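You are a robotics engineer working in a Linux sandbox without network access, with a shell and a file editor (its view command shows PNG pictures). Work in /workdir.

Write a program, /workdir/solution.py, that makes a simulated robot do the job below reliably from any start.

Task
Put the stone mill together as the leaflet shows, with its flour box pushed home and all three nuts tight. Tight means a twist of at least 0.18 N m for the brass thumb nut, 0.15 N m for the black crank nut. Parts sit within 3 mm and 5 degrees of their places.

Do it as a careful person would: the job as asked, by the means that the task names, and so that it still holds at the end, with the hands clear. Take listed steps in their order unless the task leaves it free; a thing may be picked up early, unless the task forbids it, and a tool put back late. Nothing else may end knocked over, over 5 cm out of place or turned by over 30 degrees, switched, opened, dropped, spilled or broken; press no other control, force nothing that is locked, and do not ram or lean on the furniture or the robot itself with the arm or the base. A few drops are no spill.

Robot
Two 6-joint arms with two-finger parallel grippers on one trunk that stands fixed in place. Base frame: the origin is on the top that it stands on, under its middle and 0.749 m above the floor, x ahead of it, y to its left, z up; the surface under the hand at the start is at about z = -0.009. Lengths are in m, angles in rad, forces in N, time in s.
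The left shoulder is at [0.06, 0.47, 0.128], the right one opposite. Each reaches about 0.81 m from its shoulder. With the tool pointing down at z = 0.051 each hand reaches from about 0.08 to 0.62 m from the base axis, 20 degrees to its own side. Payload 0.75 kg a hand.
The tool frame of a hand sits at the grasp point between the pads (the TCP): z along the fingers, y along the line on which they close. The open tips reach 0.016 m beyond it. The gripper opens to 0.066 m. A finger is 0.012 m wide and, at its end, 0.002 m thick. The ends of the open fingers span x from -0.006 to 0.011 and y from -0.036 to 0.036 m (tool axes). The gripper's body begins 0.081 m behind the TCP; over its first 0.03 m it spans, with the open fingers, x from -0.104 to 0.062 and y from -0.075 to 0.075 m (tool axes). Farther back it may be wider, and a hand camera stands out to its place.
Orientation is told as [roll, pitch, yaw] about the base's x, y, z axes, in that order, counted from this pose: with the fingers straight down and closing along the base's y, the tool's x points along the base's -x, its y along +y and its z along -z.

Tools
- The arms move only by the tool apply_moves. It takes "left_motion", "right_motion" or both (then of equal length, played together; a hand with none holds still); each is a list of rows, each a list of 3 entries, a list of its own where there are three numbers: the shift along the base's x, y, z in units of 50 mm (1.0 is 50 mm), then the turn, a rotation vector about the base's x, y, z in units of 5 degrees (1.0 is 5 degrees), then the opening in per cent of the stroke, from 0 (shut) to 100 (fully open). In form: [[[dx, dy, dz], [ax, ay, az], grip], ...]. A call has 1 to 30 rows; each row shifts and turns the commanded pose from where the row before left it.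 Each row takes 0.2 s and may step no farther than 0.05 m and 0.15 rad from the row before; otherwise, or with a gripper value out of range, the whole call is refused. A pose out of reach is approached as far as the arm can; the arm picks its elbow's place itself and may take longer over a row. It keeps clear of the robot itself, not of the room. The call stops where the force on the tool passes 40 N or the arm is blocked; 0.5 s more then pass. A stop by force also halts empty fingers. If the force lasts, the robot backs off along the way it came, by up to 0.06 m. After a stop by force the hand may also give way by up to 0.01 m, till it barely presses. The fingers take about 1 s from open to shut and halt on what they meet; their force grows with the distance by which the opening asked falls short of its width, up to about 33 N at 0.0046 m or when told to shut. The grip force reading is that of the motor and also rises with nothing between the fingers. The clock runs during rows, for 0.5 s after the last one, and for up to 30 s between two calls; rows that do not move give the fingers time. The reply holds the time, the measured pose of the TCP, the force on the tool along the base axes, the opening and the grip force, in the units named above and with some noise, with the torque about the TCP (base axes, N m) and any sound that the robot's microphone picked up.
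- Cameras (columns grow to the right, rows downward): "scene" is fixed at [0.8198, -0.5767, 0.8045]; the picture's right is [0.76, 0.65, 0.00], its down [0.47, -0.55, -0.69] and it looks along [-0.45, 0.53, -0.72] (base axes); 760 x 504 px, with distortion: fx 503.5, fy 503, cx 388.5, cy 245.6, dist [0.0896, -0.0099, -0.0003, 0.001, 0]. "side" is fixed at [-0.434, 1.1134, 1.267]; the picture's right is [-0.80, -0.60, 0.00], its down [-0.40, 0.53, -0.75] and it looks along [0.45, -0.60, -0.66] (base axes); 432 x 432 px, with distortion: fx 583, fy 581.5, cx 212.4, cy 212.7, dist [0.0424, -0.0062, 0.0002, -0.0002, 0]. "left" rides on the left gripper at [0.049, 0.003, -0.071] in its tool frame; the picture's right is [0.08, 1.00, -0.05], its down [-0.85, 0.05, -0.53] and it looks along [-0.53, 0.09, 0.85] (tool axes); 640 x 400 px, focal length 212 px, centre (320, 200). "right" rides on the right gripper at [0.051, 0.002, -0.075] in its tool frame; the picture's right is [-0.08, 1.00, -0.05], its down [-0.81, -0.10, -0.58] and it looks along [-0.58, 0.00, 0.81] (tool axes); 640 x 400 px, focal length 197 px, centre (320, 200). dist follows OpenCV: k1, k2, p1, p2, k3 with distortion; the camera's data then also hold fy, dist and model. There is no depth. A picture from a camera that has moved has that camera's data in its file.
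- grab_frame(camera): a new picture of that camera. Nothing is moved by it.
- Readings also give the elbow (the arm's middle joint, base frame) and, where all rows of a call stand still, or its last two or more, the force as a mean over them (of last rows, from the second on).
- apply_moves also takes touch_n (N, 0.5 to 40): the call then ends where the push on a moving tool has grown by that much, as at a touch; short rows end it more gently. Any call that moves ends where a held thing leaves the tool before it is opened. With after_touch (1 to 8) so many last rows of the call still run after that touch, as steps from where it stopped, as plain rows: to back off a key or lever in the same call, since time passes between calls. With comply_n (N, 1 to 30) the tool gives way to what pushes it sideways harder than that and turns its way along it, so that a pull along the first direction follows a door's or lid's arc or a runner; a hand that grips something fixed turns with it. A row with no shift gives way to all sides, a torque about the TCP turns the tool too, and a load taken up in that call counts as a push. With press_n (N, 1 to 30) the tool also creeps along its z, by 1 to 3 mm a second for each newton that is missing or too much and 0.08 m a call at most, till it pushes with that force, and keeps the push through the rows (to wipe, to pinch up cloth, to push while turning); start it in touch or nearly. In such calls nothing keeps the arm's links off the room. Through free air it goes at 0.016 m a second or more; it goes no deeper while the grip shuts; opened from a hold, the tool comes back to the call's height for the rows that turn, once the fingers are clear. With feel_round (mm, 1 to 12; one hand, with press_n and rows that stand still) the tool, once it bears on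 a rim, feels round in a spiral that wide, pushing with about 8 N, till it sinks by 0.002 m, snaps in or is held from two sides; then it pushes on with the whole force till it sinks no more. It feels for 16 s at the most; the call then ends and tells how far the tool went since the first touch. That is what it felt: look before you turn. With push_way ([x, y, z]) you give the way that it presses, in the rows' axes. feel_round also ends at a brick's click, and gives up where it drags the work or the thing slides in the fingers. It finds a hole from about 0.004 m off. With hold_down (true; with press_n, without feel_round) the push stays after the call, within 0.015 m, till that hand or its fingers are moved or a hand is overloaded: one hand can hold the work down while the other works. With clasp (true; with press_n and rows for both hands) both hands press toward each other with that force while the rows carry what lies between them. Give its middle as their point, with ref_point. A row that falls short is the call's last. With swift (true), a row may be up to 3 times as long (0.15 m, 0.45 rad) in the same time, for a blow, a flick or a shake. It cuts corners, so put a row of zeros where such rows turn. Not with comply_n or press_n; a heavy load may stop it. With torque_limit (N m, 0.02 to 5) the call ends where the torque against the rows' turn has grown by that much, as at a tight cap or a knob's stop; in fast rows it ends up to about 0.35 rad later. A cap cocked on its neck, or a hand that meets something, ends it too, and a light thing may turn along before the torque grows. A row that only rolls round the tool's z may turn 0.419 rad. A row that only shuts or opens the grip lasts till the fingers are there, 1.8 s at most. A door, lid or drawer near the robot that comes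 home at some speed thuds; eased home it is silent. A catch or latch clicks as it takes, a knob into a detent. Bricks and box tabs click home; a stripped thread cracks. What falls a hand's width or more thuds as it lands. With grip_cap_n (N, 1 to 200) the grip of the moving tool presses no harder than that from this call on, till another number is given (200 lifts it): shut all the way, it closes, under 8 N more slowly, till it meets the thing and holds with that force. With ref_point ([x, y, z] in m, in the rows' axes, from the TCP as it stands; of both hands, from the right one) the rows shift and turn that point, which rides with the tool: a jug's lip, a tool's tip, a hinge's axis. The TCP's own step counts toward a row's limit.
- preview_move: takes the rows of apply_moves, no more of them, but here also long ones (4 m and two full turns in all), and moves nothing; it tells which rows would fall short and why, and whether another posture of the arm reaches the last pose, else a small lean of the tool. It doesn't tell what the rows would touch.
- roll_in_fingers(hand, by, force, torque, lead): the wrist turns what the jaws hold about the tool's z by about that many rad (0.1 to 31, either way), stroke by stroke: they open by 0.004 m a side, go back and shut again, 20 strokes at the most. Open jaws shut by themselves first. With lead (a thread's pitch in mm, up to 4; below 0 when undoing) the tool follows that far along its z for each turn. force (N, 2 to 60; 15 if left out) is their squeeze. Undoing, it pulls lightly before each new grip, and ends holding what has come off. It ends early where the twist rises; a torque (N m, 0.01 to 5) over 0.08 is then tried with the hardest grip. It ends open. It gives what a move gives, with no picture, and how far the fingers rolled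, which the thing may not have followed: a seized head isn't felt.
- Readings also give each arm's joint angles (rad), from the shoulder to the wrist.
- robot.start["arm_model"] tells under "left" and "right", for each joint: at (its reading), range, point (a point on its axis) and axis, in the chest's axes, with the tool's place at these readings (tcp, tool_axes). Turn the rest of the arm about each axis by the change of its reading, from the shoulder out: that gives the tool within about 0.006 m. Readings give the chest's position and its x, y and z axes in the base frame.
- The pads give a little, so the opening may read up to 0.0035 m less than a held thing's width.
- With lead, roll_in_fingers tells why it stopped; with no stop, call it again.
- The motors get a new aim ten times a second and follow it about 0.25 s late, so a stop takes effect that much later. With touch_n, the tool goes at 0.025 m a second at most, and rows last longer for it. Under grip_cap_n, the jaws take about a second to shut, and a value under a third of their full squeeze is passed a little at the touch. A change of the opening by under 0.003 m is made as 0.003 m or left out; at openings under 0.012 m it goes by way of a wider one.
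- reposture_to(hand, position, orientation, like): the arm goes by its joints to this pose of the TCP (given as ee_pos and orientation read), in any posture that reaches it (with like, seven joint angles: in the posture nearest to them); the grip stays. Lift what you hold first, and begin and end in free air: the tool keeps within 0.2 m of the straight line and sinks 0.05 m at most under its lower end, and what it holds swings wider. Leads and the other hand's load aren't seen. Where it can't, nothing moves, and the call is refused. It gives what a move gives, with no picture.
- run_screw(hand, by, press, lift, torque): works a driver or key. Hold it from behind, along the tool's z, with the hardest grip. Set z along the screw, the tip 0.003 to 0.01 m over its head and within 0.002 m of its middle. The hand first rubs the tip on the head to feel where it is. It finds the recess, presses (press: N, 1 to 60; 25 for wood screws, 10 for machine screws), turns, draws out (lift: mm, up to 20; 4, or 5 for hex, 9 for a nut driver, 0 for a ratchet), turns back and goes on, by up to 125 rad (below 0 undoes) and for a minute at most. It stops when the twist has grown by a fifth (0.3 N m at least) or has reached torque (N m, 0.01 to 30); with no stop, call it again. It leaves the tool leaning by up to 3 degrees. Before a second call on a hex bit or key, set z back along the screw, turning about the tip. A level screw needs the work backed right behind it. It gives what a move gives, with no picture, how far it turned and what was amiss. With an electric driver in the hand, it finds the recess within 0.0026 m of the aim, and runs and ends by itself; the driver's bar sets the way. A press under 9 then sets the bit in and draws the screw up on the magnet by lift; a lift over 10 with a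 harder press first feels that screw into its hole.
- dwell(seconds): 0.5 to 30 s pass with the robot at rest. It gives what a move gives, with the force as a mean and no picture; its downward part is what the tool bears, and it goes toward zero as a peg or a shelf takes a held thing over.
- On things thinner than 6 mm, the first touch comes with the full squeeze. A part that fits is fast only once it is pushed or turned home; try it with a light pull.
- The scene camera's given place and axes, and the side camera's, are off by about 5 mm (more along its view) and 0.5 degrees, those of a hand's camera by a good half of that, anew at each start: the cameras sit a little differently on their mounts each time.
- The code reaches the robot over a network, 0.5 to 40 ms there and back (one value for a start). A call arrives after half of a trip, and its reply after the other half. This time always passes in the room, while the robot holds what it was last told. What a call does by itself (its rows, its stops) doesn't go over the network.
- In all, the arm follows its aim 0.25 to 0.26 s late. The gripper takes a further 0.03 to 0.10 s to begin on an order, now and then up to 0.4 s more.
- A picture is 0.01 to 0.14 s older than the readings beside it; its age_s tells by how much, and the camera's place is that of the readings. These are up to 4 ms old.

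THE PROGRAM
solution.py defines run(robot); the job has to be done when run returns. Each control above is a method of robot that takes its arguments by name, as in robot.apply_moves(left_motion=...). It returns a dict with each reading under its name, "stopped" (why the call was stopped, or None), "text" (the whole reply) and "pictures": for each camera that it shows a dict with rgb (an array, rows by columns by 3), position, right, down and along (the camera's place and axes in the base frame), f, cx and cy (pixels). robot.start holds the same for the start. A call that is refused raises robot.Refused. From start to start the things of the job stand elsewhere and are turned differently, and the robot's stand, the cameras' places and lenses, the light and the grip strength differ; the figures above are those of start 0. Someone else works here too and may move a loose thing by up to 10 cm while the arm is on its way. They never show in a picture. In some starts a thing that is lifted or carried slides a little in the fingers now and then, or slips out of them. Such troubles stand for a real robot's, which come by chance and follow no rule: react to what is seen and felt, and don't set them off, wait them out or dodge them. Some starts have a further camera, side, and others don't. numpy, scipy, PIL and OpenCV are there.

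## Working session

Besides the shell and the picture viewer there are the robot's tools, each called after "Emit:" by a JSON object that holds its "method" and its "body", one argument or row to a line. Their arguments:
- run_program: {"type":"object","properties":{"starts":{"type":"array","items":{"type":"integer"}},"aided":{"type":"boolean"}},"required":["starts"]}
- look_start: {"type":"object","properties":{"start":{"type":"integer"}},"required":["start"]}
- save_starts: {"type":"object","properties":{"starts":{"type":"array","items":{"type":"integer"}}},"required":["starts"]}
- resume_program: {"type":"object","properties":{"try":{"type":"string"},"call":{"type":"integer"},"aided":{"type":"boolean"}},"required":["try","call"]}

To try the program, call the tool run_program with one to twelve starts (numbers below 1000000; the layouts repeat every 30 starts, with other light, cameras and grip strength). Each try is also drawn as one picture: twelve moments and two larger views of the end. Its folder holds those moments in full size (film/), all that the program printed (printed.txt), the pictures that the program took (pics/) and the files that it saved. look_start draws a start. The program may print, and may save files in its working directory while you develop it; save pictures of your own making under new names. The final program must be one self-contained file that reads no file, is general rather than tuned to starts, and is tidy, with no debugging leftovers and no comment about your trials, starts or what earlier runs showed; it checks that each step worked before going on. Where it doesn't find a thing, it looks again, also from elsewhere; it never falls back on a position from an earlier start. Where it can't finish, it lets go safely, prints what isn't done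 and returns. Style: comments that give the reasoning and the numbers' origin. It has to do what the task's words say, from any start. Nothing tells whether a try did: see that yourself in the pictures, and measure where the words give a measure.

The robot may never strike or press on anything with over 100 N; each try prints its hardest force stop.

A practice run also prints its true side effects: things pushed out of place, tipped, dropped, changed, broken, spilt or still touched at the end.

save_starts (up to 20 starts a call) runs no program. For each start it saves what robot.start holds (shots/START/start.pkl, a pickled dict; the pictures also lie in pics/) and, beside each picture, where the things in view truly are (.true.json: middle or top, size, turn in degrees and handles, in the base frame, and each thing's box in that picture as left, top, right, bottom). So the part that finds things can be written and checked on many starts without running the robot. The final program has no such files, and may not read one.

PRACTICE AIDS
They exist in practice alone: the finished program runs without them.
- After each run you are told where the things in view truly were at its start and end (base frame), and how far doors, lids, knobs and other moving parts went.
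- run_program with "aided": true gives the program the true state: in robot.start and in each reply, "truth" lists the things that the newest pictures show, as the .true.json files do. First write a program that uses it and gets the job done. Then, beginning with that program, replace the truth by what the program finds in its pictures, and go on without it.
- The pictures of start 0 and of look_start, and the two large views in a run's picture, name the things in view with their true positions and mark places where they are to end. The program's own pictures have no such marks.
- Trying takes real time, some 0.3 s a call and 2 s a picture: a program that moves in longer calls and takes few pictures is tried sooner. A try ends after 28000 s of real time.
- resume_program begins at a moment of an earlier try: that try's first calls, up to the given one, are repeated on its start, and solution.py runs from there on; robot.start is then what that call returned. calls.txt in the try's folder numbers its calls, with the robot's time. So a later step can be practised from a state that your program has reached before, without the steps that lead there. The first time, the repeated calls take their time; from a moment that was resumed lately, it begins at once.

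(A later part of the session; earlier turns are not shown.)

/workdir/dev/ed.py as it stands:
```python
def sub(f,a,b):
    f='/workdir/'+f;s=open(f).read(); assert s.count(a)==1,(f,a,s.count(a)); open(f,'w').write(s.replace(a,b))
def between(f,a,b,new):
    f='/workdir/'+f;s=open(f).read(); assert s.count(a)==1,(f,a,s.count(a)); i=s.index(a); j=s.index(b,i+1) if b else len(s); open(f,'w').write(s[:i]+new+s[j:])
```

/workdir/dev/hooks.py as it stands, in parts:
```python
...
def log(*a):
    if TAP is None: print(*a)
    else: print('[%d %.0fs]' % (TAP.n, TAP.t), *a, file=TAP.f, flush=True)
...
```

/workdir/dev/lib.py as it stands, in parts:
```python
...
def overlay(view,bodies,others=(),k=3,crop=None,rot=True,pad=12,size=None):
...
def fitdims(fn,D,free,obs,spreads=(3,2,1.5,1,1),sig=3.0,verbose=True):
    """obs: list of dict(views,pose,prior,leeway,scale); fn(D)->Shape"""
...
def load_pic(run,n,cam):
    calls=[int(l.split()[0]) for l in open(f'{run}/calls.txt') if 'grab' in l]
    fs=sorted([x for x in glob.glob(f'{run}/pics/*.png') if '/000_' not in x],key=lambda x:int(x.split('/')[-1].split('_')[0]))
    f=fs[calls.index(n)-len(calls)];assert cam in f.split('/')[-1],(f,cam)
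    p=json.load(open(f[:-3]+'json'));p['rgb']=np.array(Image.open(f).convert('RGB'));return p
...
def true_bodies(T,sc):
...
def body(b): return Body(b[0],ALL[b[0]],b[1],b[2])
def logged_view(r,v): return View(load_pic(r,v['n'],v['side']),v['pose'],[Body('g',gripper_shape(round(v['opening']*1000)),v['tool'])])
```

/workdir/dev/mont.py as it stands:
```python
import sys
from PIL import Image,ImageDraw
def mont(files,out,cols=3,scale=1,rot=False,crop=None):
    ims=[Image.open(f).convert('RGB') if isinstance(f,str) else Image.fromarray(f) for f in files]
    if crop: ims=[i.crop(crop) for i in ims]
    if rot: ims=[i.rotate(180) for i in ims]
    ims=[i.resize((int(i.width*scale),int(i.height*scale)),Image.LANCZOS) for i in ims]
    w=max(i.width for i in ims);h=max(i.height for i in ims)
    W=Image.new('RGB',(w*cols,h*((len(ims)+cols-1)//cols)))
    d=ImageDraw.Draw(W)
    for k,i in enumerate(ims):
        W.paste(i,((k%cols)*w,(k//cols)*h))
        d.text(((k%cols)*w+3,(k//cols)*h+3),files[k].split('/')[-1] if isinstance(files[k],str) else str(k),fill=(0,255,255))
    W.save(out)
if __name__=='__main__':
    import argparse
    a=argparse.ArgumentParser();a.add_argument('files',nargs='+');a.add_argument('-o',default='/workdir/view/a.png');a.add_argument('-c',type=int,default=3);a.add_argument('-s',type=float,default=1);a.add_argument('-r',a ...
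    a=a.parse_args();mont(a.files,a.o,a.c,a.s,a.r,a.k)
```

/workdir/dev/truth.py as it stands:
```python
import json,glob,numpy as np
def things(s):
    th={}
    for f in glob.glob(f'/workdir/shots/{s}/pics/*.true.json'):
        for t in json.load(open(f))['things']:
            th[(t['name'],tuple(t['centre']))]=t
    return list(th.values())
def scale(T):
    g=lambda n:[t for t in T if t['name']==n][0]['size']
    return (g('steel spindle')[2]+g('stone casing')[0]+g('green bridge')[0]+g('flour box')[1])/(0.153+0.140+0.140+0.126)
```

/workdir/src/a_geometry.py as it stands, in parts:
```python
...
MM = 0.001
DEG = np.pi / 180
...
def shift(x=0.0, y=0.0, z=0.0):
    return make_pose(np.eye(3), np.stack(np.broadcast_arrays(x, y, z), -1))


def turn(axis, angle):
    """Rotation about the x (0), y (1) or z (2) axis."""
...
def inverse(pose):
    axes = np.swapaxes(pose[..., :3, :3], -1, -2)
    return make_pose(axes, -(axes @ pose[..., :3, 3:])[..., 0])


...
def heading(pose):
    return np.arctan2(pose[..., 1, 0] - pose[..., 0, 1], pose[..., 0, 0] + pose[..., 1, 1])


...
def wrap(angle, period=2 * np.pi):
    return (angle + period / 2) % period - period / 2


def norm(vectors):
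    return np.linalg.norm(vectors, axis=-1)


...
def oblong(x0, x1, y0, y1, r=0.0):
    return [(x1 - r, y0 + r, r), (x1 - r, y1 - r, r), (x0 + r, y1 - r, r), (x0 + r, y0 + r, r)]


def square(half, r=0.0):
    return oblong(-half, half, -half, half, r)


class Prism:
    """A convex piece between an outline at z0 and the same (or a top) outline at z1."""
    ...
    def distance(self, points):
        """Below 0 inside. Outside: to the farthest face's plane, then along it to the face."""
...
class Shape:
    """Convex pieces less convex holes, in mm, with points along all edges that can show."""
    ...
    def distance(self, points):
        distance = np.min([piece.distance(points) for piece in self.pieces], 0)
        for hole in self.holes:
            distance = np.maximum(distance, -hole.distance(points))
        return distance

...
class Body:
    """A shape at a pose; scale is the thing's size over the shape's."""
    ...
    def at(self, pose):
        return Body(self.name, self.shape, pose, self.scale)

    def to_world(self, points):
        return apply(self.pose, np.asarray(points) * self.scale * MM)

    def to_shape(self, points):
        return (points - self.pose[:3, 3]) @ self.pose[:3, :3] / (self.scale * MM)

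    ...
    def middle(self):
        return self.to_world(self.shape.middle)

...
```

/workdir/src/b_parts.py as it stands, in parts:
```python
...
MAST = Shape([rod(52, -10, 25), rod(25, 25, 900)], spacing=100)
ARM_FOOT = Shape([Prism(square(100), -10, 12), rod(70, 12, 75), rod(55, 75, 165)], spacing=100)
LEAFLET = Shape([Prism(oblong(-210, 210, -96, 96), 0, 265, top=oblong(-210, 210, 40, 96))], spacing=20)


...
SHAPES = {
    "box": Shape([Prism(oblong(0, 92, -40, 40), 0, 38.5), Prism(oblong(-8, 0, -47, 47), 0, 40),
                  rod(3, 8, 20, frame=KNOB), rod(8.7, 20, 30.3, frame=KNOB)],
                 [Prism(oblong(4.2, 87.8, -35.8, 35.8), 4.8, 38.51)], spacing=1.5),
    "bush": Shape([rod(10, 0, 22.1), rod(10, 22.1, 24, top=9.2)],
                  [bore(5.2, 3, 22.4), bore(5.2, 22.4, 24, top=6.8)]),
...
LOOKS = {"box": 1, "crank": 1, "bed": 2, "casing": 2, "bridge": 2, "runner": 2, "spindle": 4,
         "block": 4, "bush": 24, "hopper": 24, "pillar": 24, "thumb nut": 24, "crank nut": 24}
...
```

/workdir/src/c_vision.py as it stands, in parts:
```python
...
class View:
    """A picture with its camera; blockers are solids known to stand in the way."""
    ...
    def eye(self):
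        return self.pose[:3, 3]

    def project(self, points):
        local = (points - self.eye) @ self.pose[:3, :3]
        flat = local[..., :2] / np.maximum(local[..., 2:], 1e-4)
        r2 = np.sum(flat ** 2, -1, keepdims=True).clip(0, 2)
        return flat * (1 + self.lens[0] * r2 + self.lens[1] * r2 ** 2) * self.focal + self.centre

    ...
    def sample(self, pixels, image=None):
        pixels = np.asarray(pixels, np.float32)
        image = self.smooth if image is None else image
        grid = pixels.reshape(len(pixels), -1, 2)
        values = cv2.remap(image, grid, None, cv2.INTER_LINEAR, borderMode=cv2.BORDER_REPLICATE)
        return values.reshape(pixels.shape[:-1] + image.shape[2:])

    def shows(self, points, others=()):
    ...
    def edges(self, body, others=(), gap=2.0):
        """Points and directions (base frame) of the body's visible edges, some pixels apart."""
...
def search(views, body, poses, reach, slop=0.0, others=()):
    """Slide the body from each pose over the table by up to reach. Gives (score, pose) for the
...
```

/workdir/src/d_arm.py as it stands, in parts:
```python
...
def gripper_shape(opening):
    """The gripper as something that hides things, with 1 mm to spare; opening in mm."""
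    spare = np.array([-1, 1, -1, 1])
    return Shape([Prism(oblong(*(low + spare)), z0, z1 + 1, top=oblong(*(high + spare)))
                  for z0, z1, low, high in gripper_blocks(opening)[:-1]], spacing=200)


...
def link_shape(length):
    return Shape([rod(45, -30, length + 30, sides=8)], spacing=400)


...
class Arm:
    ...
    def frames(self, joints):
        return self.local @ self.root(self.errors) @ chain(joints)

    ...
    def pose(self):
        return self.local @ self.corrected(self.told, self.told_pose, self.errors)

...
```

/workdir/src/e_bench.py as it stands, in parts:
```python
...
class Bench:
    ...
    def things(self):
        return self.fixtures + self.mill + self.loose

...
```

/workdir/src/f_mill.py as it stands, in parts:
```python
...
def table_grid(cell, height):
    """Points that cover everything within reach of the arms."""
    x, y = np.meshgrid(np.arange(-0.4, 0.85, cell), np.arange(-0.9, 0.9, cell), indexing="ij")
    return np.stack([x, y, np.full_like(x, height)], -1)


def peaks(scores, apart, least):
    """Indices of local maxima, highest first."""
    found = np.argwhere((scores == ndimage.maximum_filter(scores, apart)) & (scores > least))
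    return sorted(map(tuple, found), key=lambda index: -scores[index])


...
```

```bash
cd /workdir && for d in runs/022_*; do echo $d; grep -v STATE $d/out.log | cut -c1-170 | tail -5; done
```

```text
runs/022_start30
[18 24s] bases [(array([0.37, 0.07]), np.float64(2.990278404511109), 1.04)]
[105 308s] mill [375.63  63.92  -9.72] yaw 2.4 scale 1.0339 20 true table -0.009 [1.0309973045822103]
[145 387s] views 32
[145 387s] cpu 95.334402062
runs/022_start31
[18 18s] bases [(array([ 0.38, -0.07]), np.float64(-1.6818112116090445), 0.99)]
[107 300s] mill [379.37 -71.71  -6.53] yaw -1.7 scale 0.9790 20 true table -0.007 [0.9838274932614555]
[147 371s] views 32
[147 371s] cpu 95.158409237
runs/022_start33
[18 23s] bases [(array([ 0.39, -0.04]), np.float64(4.499300400796521), 0.94)]
[111 316s] mill [391.9  -38.16  -6.68] yaw 4.4 scale 0.9488 20 true table -0.006 [0.9501347708894877]
[148 379s] views 31
[148 379s] cpu 90.95682697599999
runs/022_start37
[18 23s] bases [(array([0.33, 0.01]), np.float64(2.91788167665703), 0.94)]
[116 340s] mill [333.55  28.15  -9.63] yaw 4.2 scale 0.9394 20 true table -0.009 [0.9366576819407009]
[156 407s] views 32
[156 407s] cpu 96.014297665
runs/022_start38
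[18 20s] bases [(array([ 0.36, -0.  ]), np.float64(4.569840595458132), 0.94), (array([0.61, 0.54]), np.float64(146.1458455447041), 0.94)]
[106 305s] mill [357.57   8.78  -7.18] yaw 5.6 scale 0.9453 20 true table -0.007 [0.9501347708894877]
[143 373s] views 31
[143 373s] cpu 89.176029124
runs/022_start40
[18 23s] bases [(array([0.41, 0.06]), np.float64(5.398364490825635), 0.94), (array([-0.45,  0.83]), np.float64(-147.8703996700527), 0.99), (array([0.06, 0.33]), np.float6
[100 278s] mill [403.31  61.99  -8.2 ] yaw 4.8 scale 0.9273 20 true table -0.008 [0.9231805929919138]
[137 341s] views 31
[137 341s] cpu 87.076105419
runs/022_start41
[18 22s] bases [(array([0.4 , 0.08]), np.float64(3.4250398830499647), 1.04)]
[104 288s] mill [386.43  76.68  -5.18] yaw 3.4 scale 1.0398 20 true table -0.005 [1.0377358490566038]
[144 362s] views 32
[144 362s] cpu 90.921605905
runs/022_start47
[18 24s] bases [(array([0.25, 0.08]), np.float64(-50.57169656907343), 0.94)]
[108 304s] mill [231.98  76.85  -6.01] yaw -51.4 scale 0.9635 20 true table -0.006 [0.9636118598382748]
[145 366s] views 31
[145 366s] cpu 101.921052046
runs/022_start48
[18 19s] bases [(array([0.4 , 0.14]), np.float64(3.212959646194742), 0.99), (array([-0.26,  0.36]), np.float64(-130.51175457845318), 0.94)]
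[99 268s] mill [399.93 134.45  -6.19] yaw 3.2 scale 0.9784 20 true table -0.005 [0.9770889487870619]
[139 338s] views 32
[139 338s] cpu 95.599898446
runs/022_start50
[18 19s] bases [(array([0.23, 0.18]), np.float64(134.82940402074667), 0.94)]
[105 268s] mill [223.74 159.57  -9.03] yaw 135.3 scale 0.9473 20 true table -0.009 [0.9501347708894877]
[148 350s] views 33
[148 350s] cpu 99.293766019
runs/022_start56
[18 23s] bases [(array([0.37, 0.11]), np.float64(1.0155952780265678), 1.04)]
[104 281s] mill [393.59 117.88  -7.  ] yaw 1.3 scale 1.0308 20 true table -0.005 [1.0309973045822103]
[145 360s] views 32
[145 360s] cpu 98.265510404
runs/022_start58
[18 22s] bases [(array([0.41, 0.06]), np.float64(-6.417900585588721), 0.94)]
[111 322s] mill [423.51  66.65 -10.13] yaw -6.2 scale 0.9253 20 true table -0.009 [0.9231805929919138]
[151 389s] views 32
[151 389s] cpu 93.267638459
```

```bash
cd /workdir/dev && cat >> lib.py <<'E'
class Up(pickle.Unpickler):
    def persistent_load(s,k): return None if k=='tap' else {**globals(),**SHAPES}[k]
class Rec:
    """a recorded survey run"""
    def __init__(s,r,cls=None):
        s.r=r;s.views,_=pickle.load(open(r+'/log.pkl','rb'));s.extra=pickle.load(open(r+'/extra.pkl','rb'));s.n=int(r.split('start')[1])
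        cls=cls or Surveyor;J=s.J=cls.__new__(cls);J.__dict__.update(Up(open(sorted(glob.glob(r+'/state_*.pkl'),key=lambda f:int(f.split('_')[-1][:-4]))[0],'rb')).load())
        s.truth=true_bodies(s.extra['truth'],J.scale)
    def view(s,v,pose=None):
        V=logged_view(s.r,v);V.n=v['n']
        if pose is not None: V.blockers[0].pose=pose@inverse(V.pose)@V.blockers[0].pose;V.pose=pose
        o=s.J.arms[v['side']=='left'];sh,el,t=o.frames(v['other'][0])
        V.blockers+=[Body('g',gripper_shape(round(v['other'][1]*1000)),t),Body('f',link_shape(300),el),Body('u',link_shape(300),sh@turn(1,.2))]
        return V
    def survey(s):
        D={v['n']:v for v in s.views};return [s.view(D[n],P) for n,P in s.extra['views']]
    def fixed(s): return [View(load_pic(s.r,n,c)) for n,c in zip(s.extra['fixed'],('scene','side'))]
E
cat > /tmp/a.py <<'E'
import sys;sys.path.insert(0,'/workdir/dev')
from lib import *
I=[]
for n in (30,47,50,58):
    R=Rec(f'/workdir/runs/022_start{n}');print(n,[(b.pose[:2,3],heading(b.pose)/DEG,b.scale) for b in R.truth if b.name=='leaflet'],len(R.J.loose))
    for k in (0,1,3):
        v=R.view(R.views[k]);I.append(overlay(v,[b for b in R.truth if b.name=='leaflet']+R.J.mill,k=0.8))
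mont(I,'/workdir/view/a.png',3)
E
python /tmp/a.py
```

```text
30 [(array([0.62, 0.34]), np.float64(-85.0), 0.9452380952380953)] 1
47 [(array([0.66, 0.08]), np.float64(-138.0), 0.9571428571428572)] 1
50 [(array([-0.21,  0.11]), np.float64(51.0), 0.9928571428571429)] 0
58 [(array([0.72, 0.39]), np.float64(-99.0), 0.9785714285714285)] 0
```

View /workdir/view/a.png

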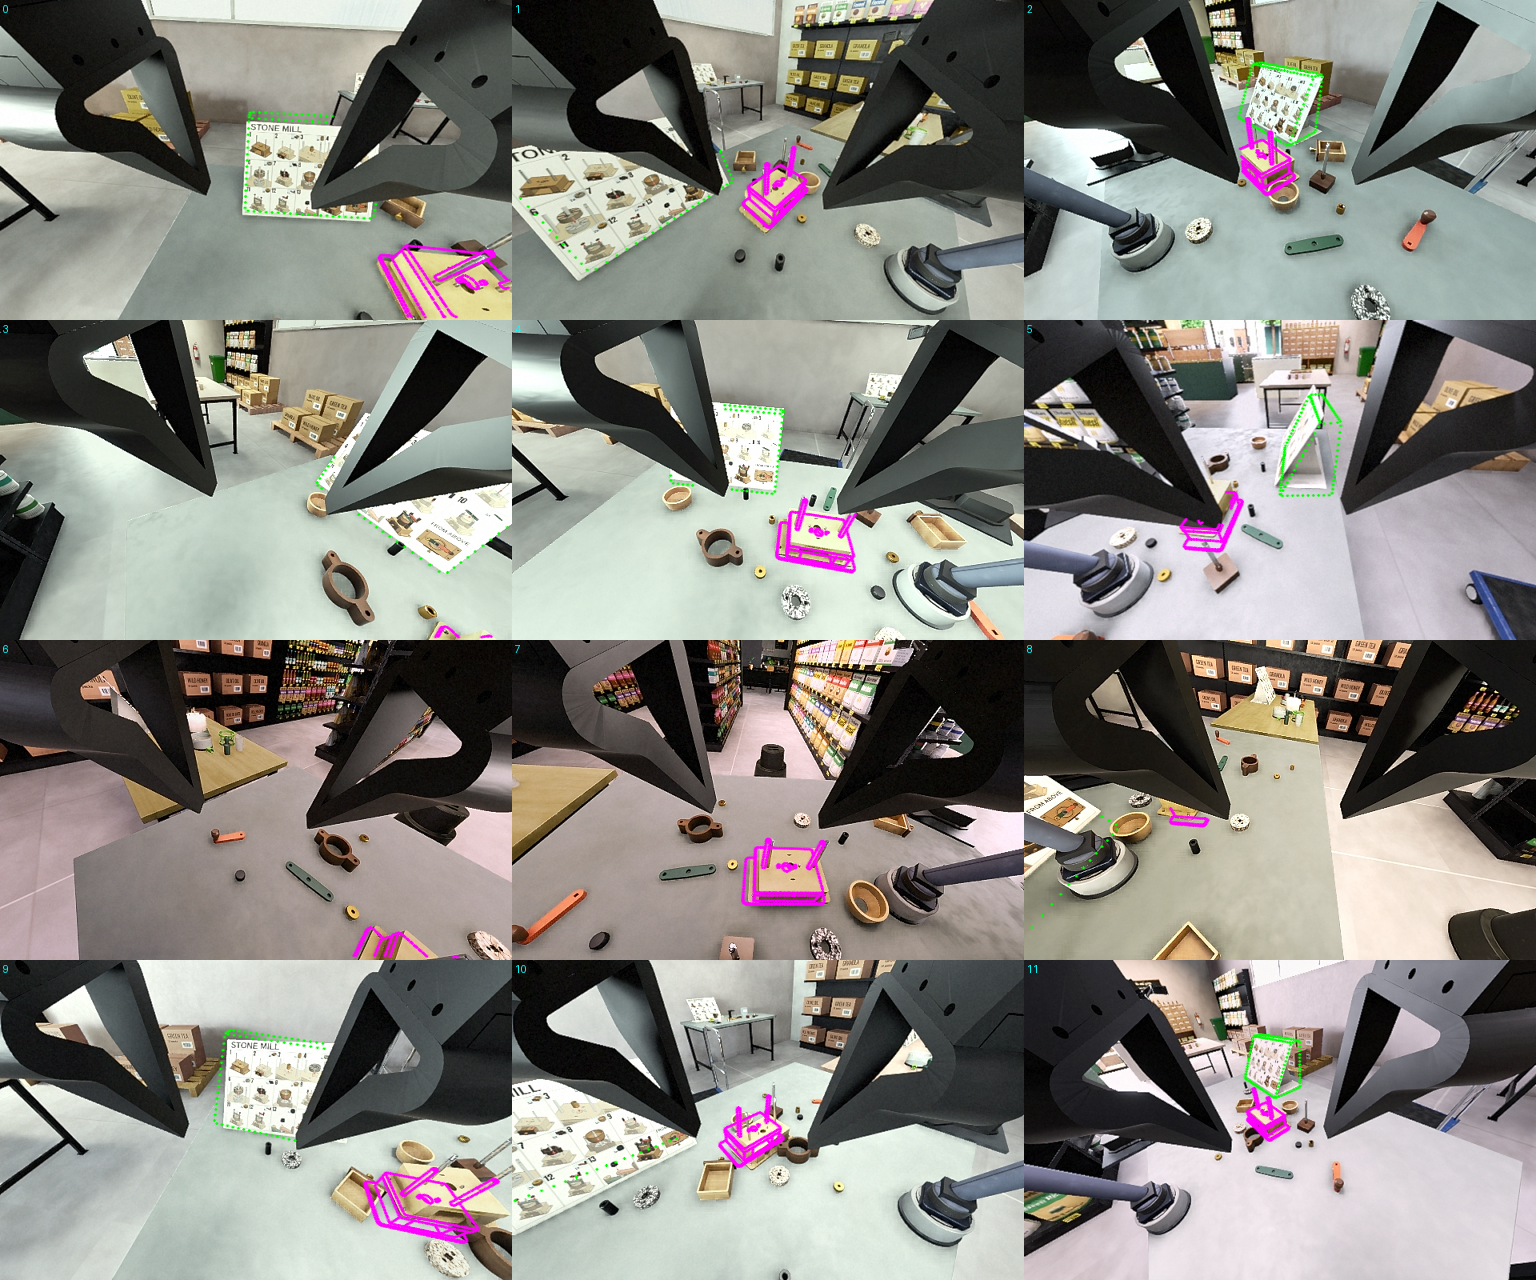

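```bash
cd /workdir/dev && cat > /tmp/a.py <<'E'
import sys;sys.path.insert(0,'/workdir/dev')
from lib import *
def fn(D): return Shape([Prism(oblong(-D['w'],D['w'],0,D['L']),-2,0,frame=shift(0,D['y'],D['z'])@turn(0,D['a']*DEG))],spacing=3)
obs=[]
for n in (30,47,31,58,41,38):
    R=Rec(f'/workdir/runs/022_start{n}');b=[b for b in R.truth if b.name=='leaflet'][0];V=R.survey()
    V=[v for v in V if b.to_shape(v.eye)[1]<-100]
    obs.append(dict(views=V,pose=b.pose,prior=b.pose,leeway=[.003,.003,.001,0,0,.01],scale=b.scale,others=R.J.mill))
    print([t['size'] for t in R.extra['truth'] if t['name']=='leaflet'])
D=fitdims(fn,dict(w=210,L=297,y=-96,z=3,a=62),['w','L','y','z','a'],obs,spreads=(8,6,4,3,2,1.5,1),sig=10)
I=[]
for o in obs[:3]:
    b=Body('s',fn(D),o['pose'],o['scale']);V=sorted(o['views'],key=lambda v:-len(v.edges(b)[0]))
    I+=[overlay(v,[b],k=.7) for v in V[:3]]
mont(I,'/workdir/view/a.png',3)
E
python /tmp/a.py
```

```text
[[0.397, 0.182, 0.251]]
[[0.402, 0.184, 0.254]]
[[0.452, 0.207, 0.286]]
[[0.411, 0.188, 0.26]]
[[0.437, 0.2, 0.276]]
[[0.398, 0.183, 0.252]]
support 0.842 0.802
w=210.38(0.06), L=299.76(0.11), y=-94.90(1.23), z=1.40(0.42), a=61.14(0.06)
```

View /workdir/view/a.png

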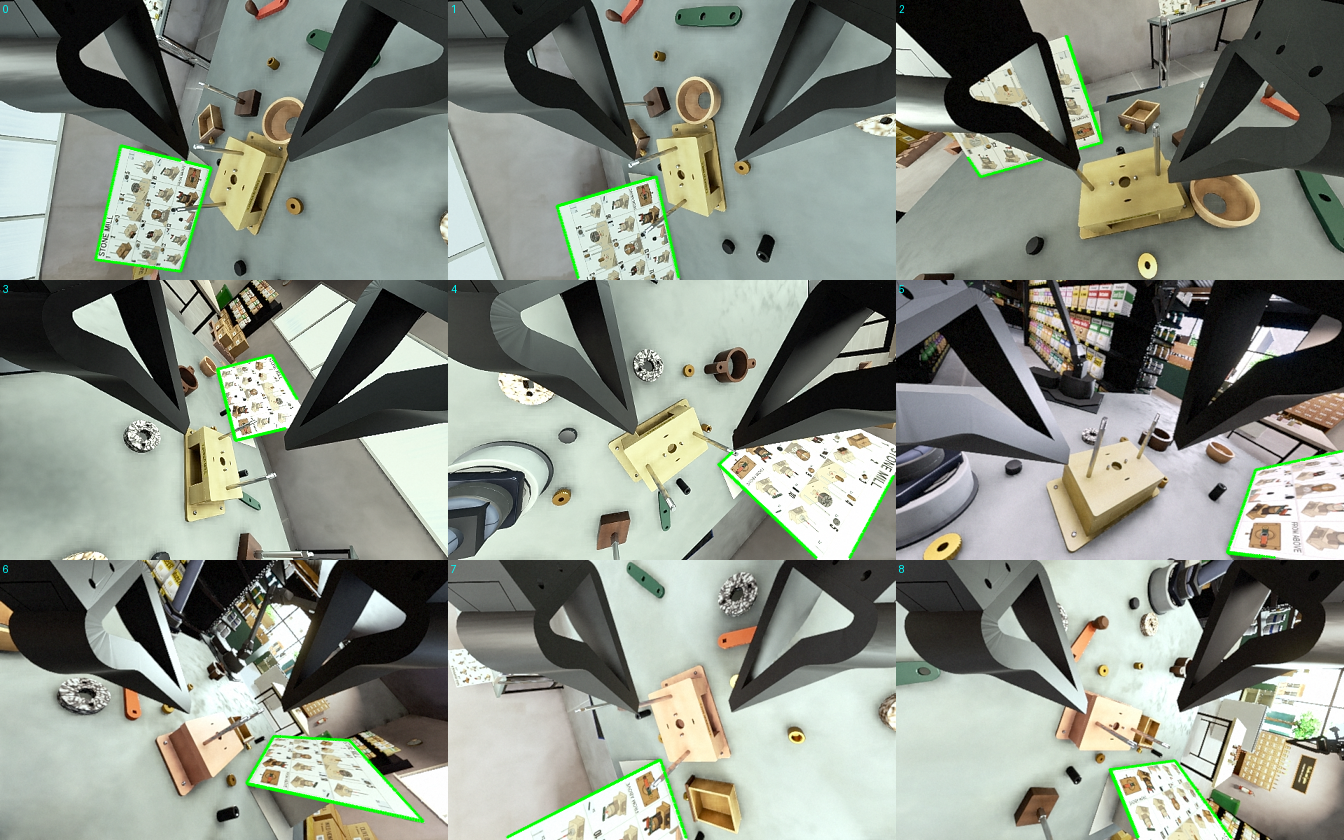

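```bash
cd /workdir/dev && cat > det.py <<'E'
from lib import *
def ramp(v,lo,hi): return np.clip((v-lo)/(hi-lo),0,1)
def blur(im,s): return cv2.GaussianBlur(np.float32(im),(0,0),s)
def on_table(J,view):
    u,v=np.meshgrid(*(np.arange(1.5,n,4) for n in view.size))
    rays=view.rays(np.c_[u.ravel(),v.ravel()])
    points=view.eye+rays*((view.eye[2]-J.table-.001)/np.maximum(-rays[:,2:],.15))
    shown=view.shows(points,J.things())&(rays[:,2]<-.15)
    sure=shown&(norm(points[:,:2]-[.1,0])<.6)&(points[:,0]>0)
    return [cv2.resize(cv2.erode(np.float32(m.reshape(u.shape)),None),tuple(view.size)) for m in (shown,sure)]
def tints(J,view):
    shown,sure=on_table(J,view)
    logs=np.log(view.smooth+20)
    t=logs@np.float32([[1/3,1,-.5],[1/3,0,1],[1/3,-1,-.5]])
    if sure.sum()<2000: return None
    t-=np.median(t[sure>.5],0)
    small=cv2.resize(t,None,fx=.125,fy=.125,interpolation=cv2.INTER_AREA);sh=cv2.resize(shown,small.shape[1::-1],interpolation=cv2.INTER_AREA)
    table=0
    for s in (12,6,4):
        w=(sh*np.exp(-np.sum(((small-table)/[.3,.08,.05])**2,2)))[...,None]
        table=blur(w*small,s)/(blur(w,s)[...,None]+.002)
    t-=cv2.resize(table,tuple(view.size))
    grain=np.sqrt(blur((t[...,0]-blur(t[...,0],2))**2,1.5))
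    odd=np.max([ramp(norm(t[...,1:]/[1,.6]),.08,.2),ramp(-t[...,0],.45,.8),ramp(grain,.03,.07)],0)
    return np.dstack([t,grain]),np.float32(odd),shown
def hull(J,V,heights,cell=.003):
    grid=table_grid(cell,0);S=np.zeros((len(heights),*grid.shape[:2],2),np.float32)
    for v in V:
        if v.t is None: continue
        im=np.dstack([v.t[1]*v.t[2],v.t[2]])
        for k,h in enumerate(heights):
            P=grid+[0,0,J.table+h];d=norm(P-v.eye)
            px=v.project(P);S[k]+=v.sample(px,im)*(np.minimum(.3/d,1)**3)[...,None]
    return S[...,0]/(S[...,1]+.05)
if __name__=='__main__':
    I=[]
    for n in (30,50):
        R=Rec(f'/workdir/runs/022_start{n}');J=R.J;J.loose=[b for b in R.truth if b.name=='leaflet'];V=R.survey();t=time.time()
        for v in V: v.t=tints(J,v)
        print(time.time()-t);H=hull(J,V,[.006]);print(time.time()-t)
        v=V[-3];I+=[v.picture['rgb'],np.uint8(255*np.dstack([v.t[1],v.t[1]*v.t[2],1-v.t[2]])),np.uint8(255*H[0][::-1,::-1])]
    mont(I,'/workdir/view/a.png',3,.85)
E
python det.py
```

```text
2.4546384811401367
3.6793742179870605
2.4396591186523438
3.7352077960968018
```

View /workdir/view/a.png

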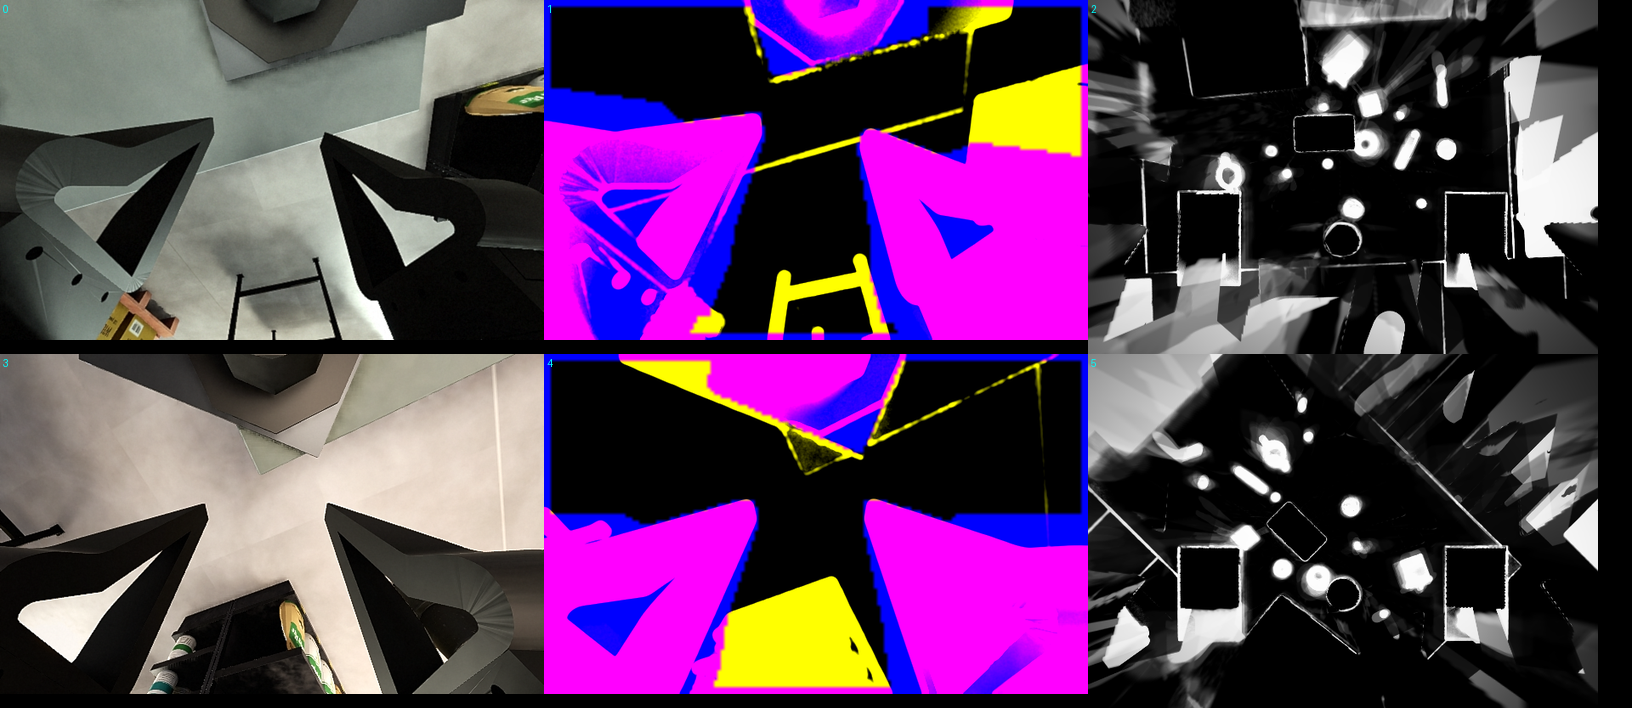

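```bash
cd /workdir/dev && python - <<'E'
from ed import *
sub('src/b_parts.py','Prism(square(100), -10, 12)','Prism(oblong(-180, 100, -100, 100), -10, 12)')
sub('src/b_parts.py','''LEAFLET = Shape([Prism(oblong(-210, 210, -96, 96), 0, 265, top=oblong(-210, 210, 40, 96))], spacing=20)
''','''LEAFLET = Shape([Prism(oblong(-210, 210, -96, 96), 0, 265, top=oblong(-210, 210, 48, 96))],
                spacing=20)  # with its stand
SHEET_FRAME = shift(0, -95, 1.4) @ turn(0, 61.1 * DEG)
SHEET = Shape([Prism(oblong(-210, 210, 0, 300), -2, 0, frame=SHEET_FRAME)], spacing=4)
''')
E
cat > det2.py <<'E'
from det import *
HEIGHTS=[.005,.014,.026,.04,.056];CELL=.003
def matches(H,body,n=6):
    r=int((body.radius+.014)/CELL);g=np.arange(-r,r+1)*CELL
    yaws=np.radians(np.arange(0,360/LOOKS[body.name],15) if body.name not in('bed','runner') else [0]);S=[]
    poses=turn(2,yaws)@shift(*-body.middle[:2])
    for P in poses:
        z,x,y=np.meshgrid(HEIGHTS,g,g,indexing='ij')
        d=body.at(P).distance(np.stack([x,y,z],-1))
        ins,sh=d<.001,(d>.005)&(d<.013)&(z<body.shape.high[2]*body.scale*MM+.03)
        K=np.float32(ins/ins.sum()-sh/sh.sum())
        S.append(sum(cv2.filter2D(h,-1,k) for h,k in zip(H,K) if k.any()))
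    S=np.array(S);G=table_grid(CELL,0);best=S.max(0)*(norm(G)<.8)
    return [(best[i],shift(*G[i])@poses[S[:,i[0],i[1]].argmax()]) for i in peaks(best,9,.1)[:n]]
out=[]
for r in sys.argv[1:]:
    R=Rec(r);J=R.J;J.loose=[b for b in R.truth if b.name=='leaflet'];V=R.survey();t=time.time()
    for v in V: v.t=tints(J,v)
    V=[v for v in V if v.t is not None]
    H=hull(J,V,HEIGHTS)
    for name in SHAPES:
        if name=='spindle':continue
        b=Body(name,SHAPES[name],np.eye(4),J.scale)
        for k,(s,P) in enumerate(matches(H,b,14)):
            c=b.at(shift(z=J.table)@P)
            W=sorted(V,key=lambda v:norm(v.eye-c.middle)+1-v.sample(v.project(c.to_world(c.shape.corners)),v.t[2]).mean())[:4]
            e,c.pose=search(W,c,[c.pose] if LOOKS[name]==24 or name in('bed','runner') else c.pose@shift(*b.middle)@turn(2,np.radians([-5,0,5]))@shift(*-b.middle),.004,.003)[0]
            pts=c.to_world(c.shape.middle+.8*(c.shape.corners-c.shape.middle))
            col=np.median(np.vstack([v.sample(v.project(pts),v.t[0])[v.sample(v.project(pts),v.t[2])>.5] for v in W]+[np.zeros((1,4))]),0)
            T=min(R.truth,key=lambda o:norm((o.middle-c.middle)[:2])+(o.name=='spindle'));d=norm((T.middle-c.middle)[:2])
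            out.append((R.n,name,k,s,e,col,T.name,d,wrap(heading(T.pose)-heading(c.pose),2*np.pi/LOOKS[name])/DEG,c.pose))
    print(R.n,time.time()-t,[(b.name) for b in R.truth if b.name in SHAPES and b.name!='spindle' and not any(o[0]==R.n and o[1]==b.name and norm((b.at(o[9]).middle-b.middle)[:2])<.015 for o in out)],flush=True)
pickle.dump(out,open('/tmp/det_%s.pkl'%R.n,'wb'))
E
L=(/workdir/runs/022_*); (OMP_NUM_THREADS=1 python det2.py ${L[@]:0:6} & OMP_NUM_THREADS=1 python det2.py ${L[@]:6:6}; wait)
cat > det3.py <<'E'
from lib import *
O=sum([pickle.load(open(f,'rb')) for f in glob.glob('/tmp/det_*.pkl')],[])
for name in SHAPES:
    T=[o for o in O if o[1]==name==o[6] and o[7]<.015];F=[o for o in O if o[1]==name and not(name==o[6] and o[7]<.03)]
    if not T:continue
    C=np.array([o[5] for o in T]);p=lambda k,X:np.percentile([abs(o[k]) for o in X],[0,50,100])
    print(name,len(T),'rank',max(o[2] for o in T),'hull',p(3,T),p(3,F)[2].round(2),'edge',p(4,T),p(4,F)[2].round(2),'d',p(7,T)[1:]*1000,'yaw',p(8,T)[1:]);print('      col',C.mean(0),C.std(0))
E
python det3.py
```

```text
41 19.7890408039093 ['pillar']
30 21.15635895729065 []
31 19.264533519744873 ['pillar', 'crank nut']
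47 22.446539402008057 []
33 15.897916793823242 ['casing']
48 20.67295789718628 ['box', 'bush', 'casing']
37 18.201931953430176 ['pillar']
50 18.661941289901733 ['crank']
38 20.572930574417114 ['pillar', 'pillar', 'crank']
56 20.867306232452393 ['casing']
40 19.989269018173218 ['pillar']
58 22.496640920639038 ['pillar']
box 13 rank 11 hull [0.25 0.27 0.38] 0.38 edge [0.36 0.76 0.84] 0.66 d [ 6.08 14.42] yaw [ 2. 98.]
      col [-0.42  0.47  0.01  0.14] [0.19 0.15 0.03 0.06]
bush 12 rank 8 hull [0.48 0.61 0.74] 0.67 edge [0.57 0.81 0.84] 0.71 d [ 3.16 11.05] yaw [4.5 7. ]
      col [-0.51  0.68  0.11  0.23] [0.23 0.11 0.03 0.03]
bed 12 rank 5 hull [0.33 0.46 0.53] 0.49 edge [0.67 0.73 0.76] 0.74 d [2.24 7.21] yaw [50.5 87. ]
      col [-0.08  0.05 -0.02  0.22] [0.11 0.02 0.01 0.03]
runner 12 rank 6 hull [0.37 0.46 0.51] 0.57 edge [0.65 0.72 0.8 ] 0.69 d [3.92 7.07] yaw [16. 82.]
      col [0.18 0.15 0.   0.13] [0.13 0.04 0.02 0.03]
casing 9 rank 8 hull [0.24 0.33 0.4 ] 0.35 edge [0.61 0.8  0.86] 0.56 d [2.83 6.4 ] yaw [1. 8.]
      col [-1.11  0.35 -0.05  0.17] [0.19 0.11 0.02 0.02]
hopper 12 rank 4 hull [0.25 0.33 0.44] 0.36 edge [0.78 0.82 0.86] 0.64 d [3.38 8.49] yaw [3.5 7. ]
      col [-0.39  0.72  0.04  0.05] [0.11 0.12 0.03 0.02]
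pillar 18 rank 9 hull [0.39 0.44 0.65] 0.65 edge [0.62 0.8  0.85] 0.65 d [ 3.64 11.4 ] yaw [3. 7.]
      col [-1.25  0.   -0.01  0.23] [0.26 0.02 0.01 0.04]
bridge 12 rank 5 hull [0.52 0.59 0.7 ] 0.72 edge [0.66 0.82 0.87] 0.64 d [ 4.06 11.4 ] yaw [1. 3.]
      col [-0.68 -0.13  0.19  0.16] [0.08 0.05 0.04 0.03]
thumb nut 24 rank 9 hull [0.45 0.61 0.67] 0.69 edge [0.68 0.8  0.84] 0.71 d [3.08 9.49] yaw [4.5 7. ]
      col [-0.37  0.8   0.17  0.19] [0.33 0.22 0.05 0.04]
crank 11 rank 12 hull [0.38 0.45 0.54] 0.56 edge [0.39 0.68 0.78] 0.47 d [ 6.08 13.42] yaw [  3. 180.]
      col [-0.49  0.62 -0.08  0.11] [0.3  0.12 0.06 0.05]
crank nut 11 rank 13 hull [0.39 0.5  0.59] 0.69 edge [0.3  0.8  0.85] 0.83 d [ 4. 14.] yaw [3. 7.]
      col [-0.81  0.02 -0.02  0.19] [0.19 0.04 0.01 0.02]
block 13 rank 11 hull [0.35 0.45 0.49] 0.82 edge [0.22 0.51 0.83] 0.44 d [ 9.06 14.32] yaw [10. 45.]
      col [-0.67  0.42 -0.05  0.09] [0.15 0.09 0.02 0.01]
```

```bash
cd /workdir/dev && cat > /tmp/a.py <<'E'
import sys;sys.path.insert(0,'/workdir/dev')
from det import *
O=sum([pickle.load(open(f,'rb')) for f in glob.glob('/tmp/det_*.pkl')],[])
I=[]
for n,name in((48,'bush'),(38,'pillar')):
    R=Rec(f'/workdir/runs/022_start{n}');J=R.J;J.loose=[b for b in R.truth if b.name=='leaflet'];V=R.survey()
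    for v in V: v.t=tints(J,v)
    H=hull(J,V,[.006,.04,.08]);im=np.ascontiguousarray(np.uint8(255*np.moveaxis(H,0,-1)))
    px=lambda p:(int((p[1]+.9)/.003),int((p[0]+.4)/.003))
    for o in O:
        if o[0]==n and o[1]==name: cv2.circle(im,px(o[9][:3,3]),7,(0,255,255))
    for b in R.truth: cv2.circle(im,px(b.middle),1,(0,0,255),-1)
    I.append(im[::-1,::-1])
mont(I,'/workdir/view/a.png',2,1.4)
E
python /tmp/a.py
```

```text
(no output)
```

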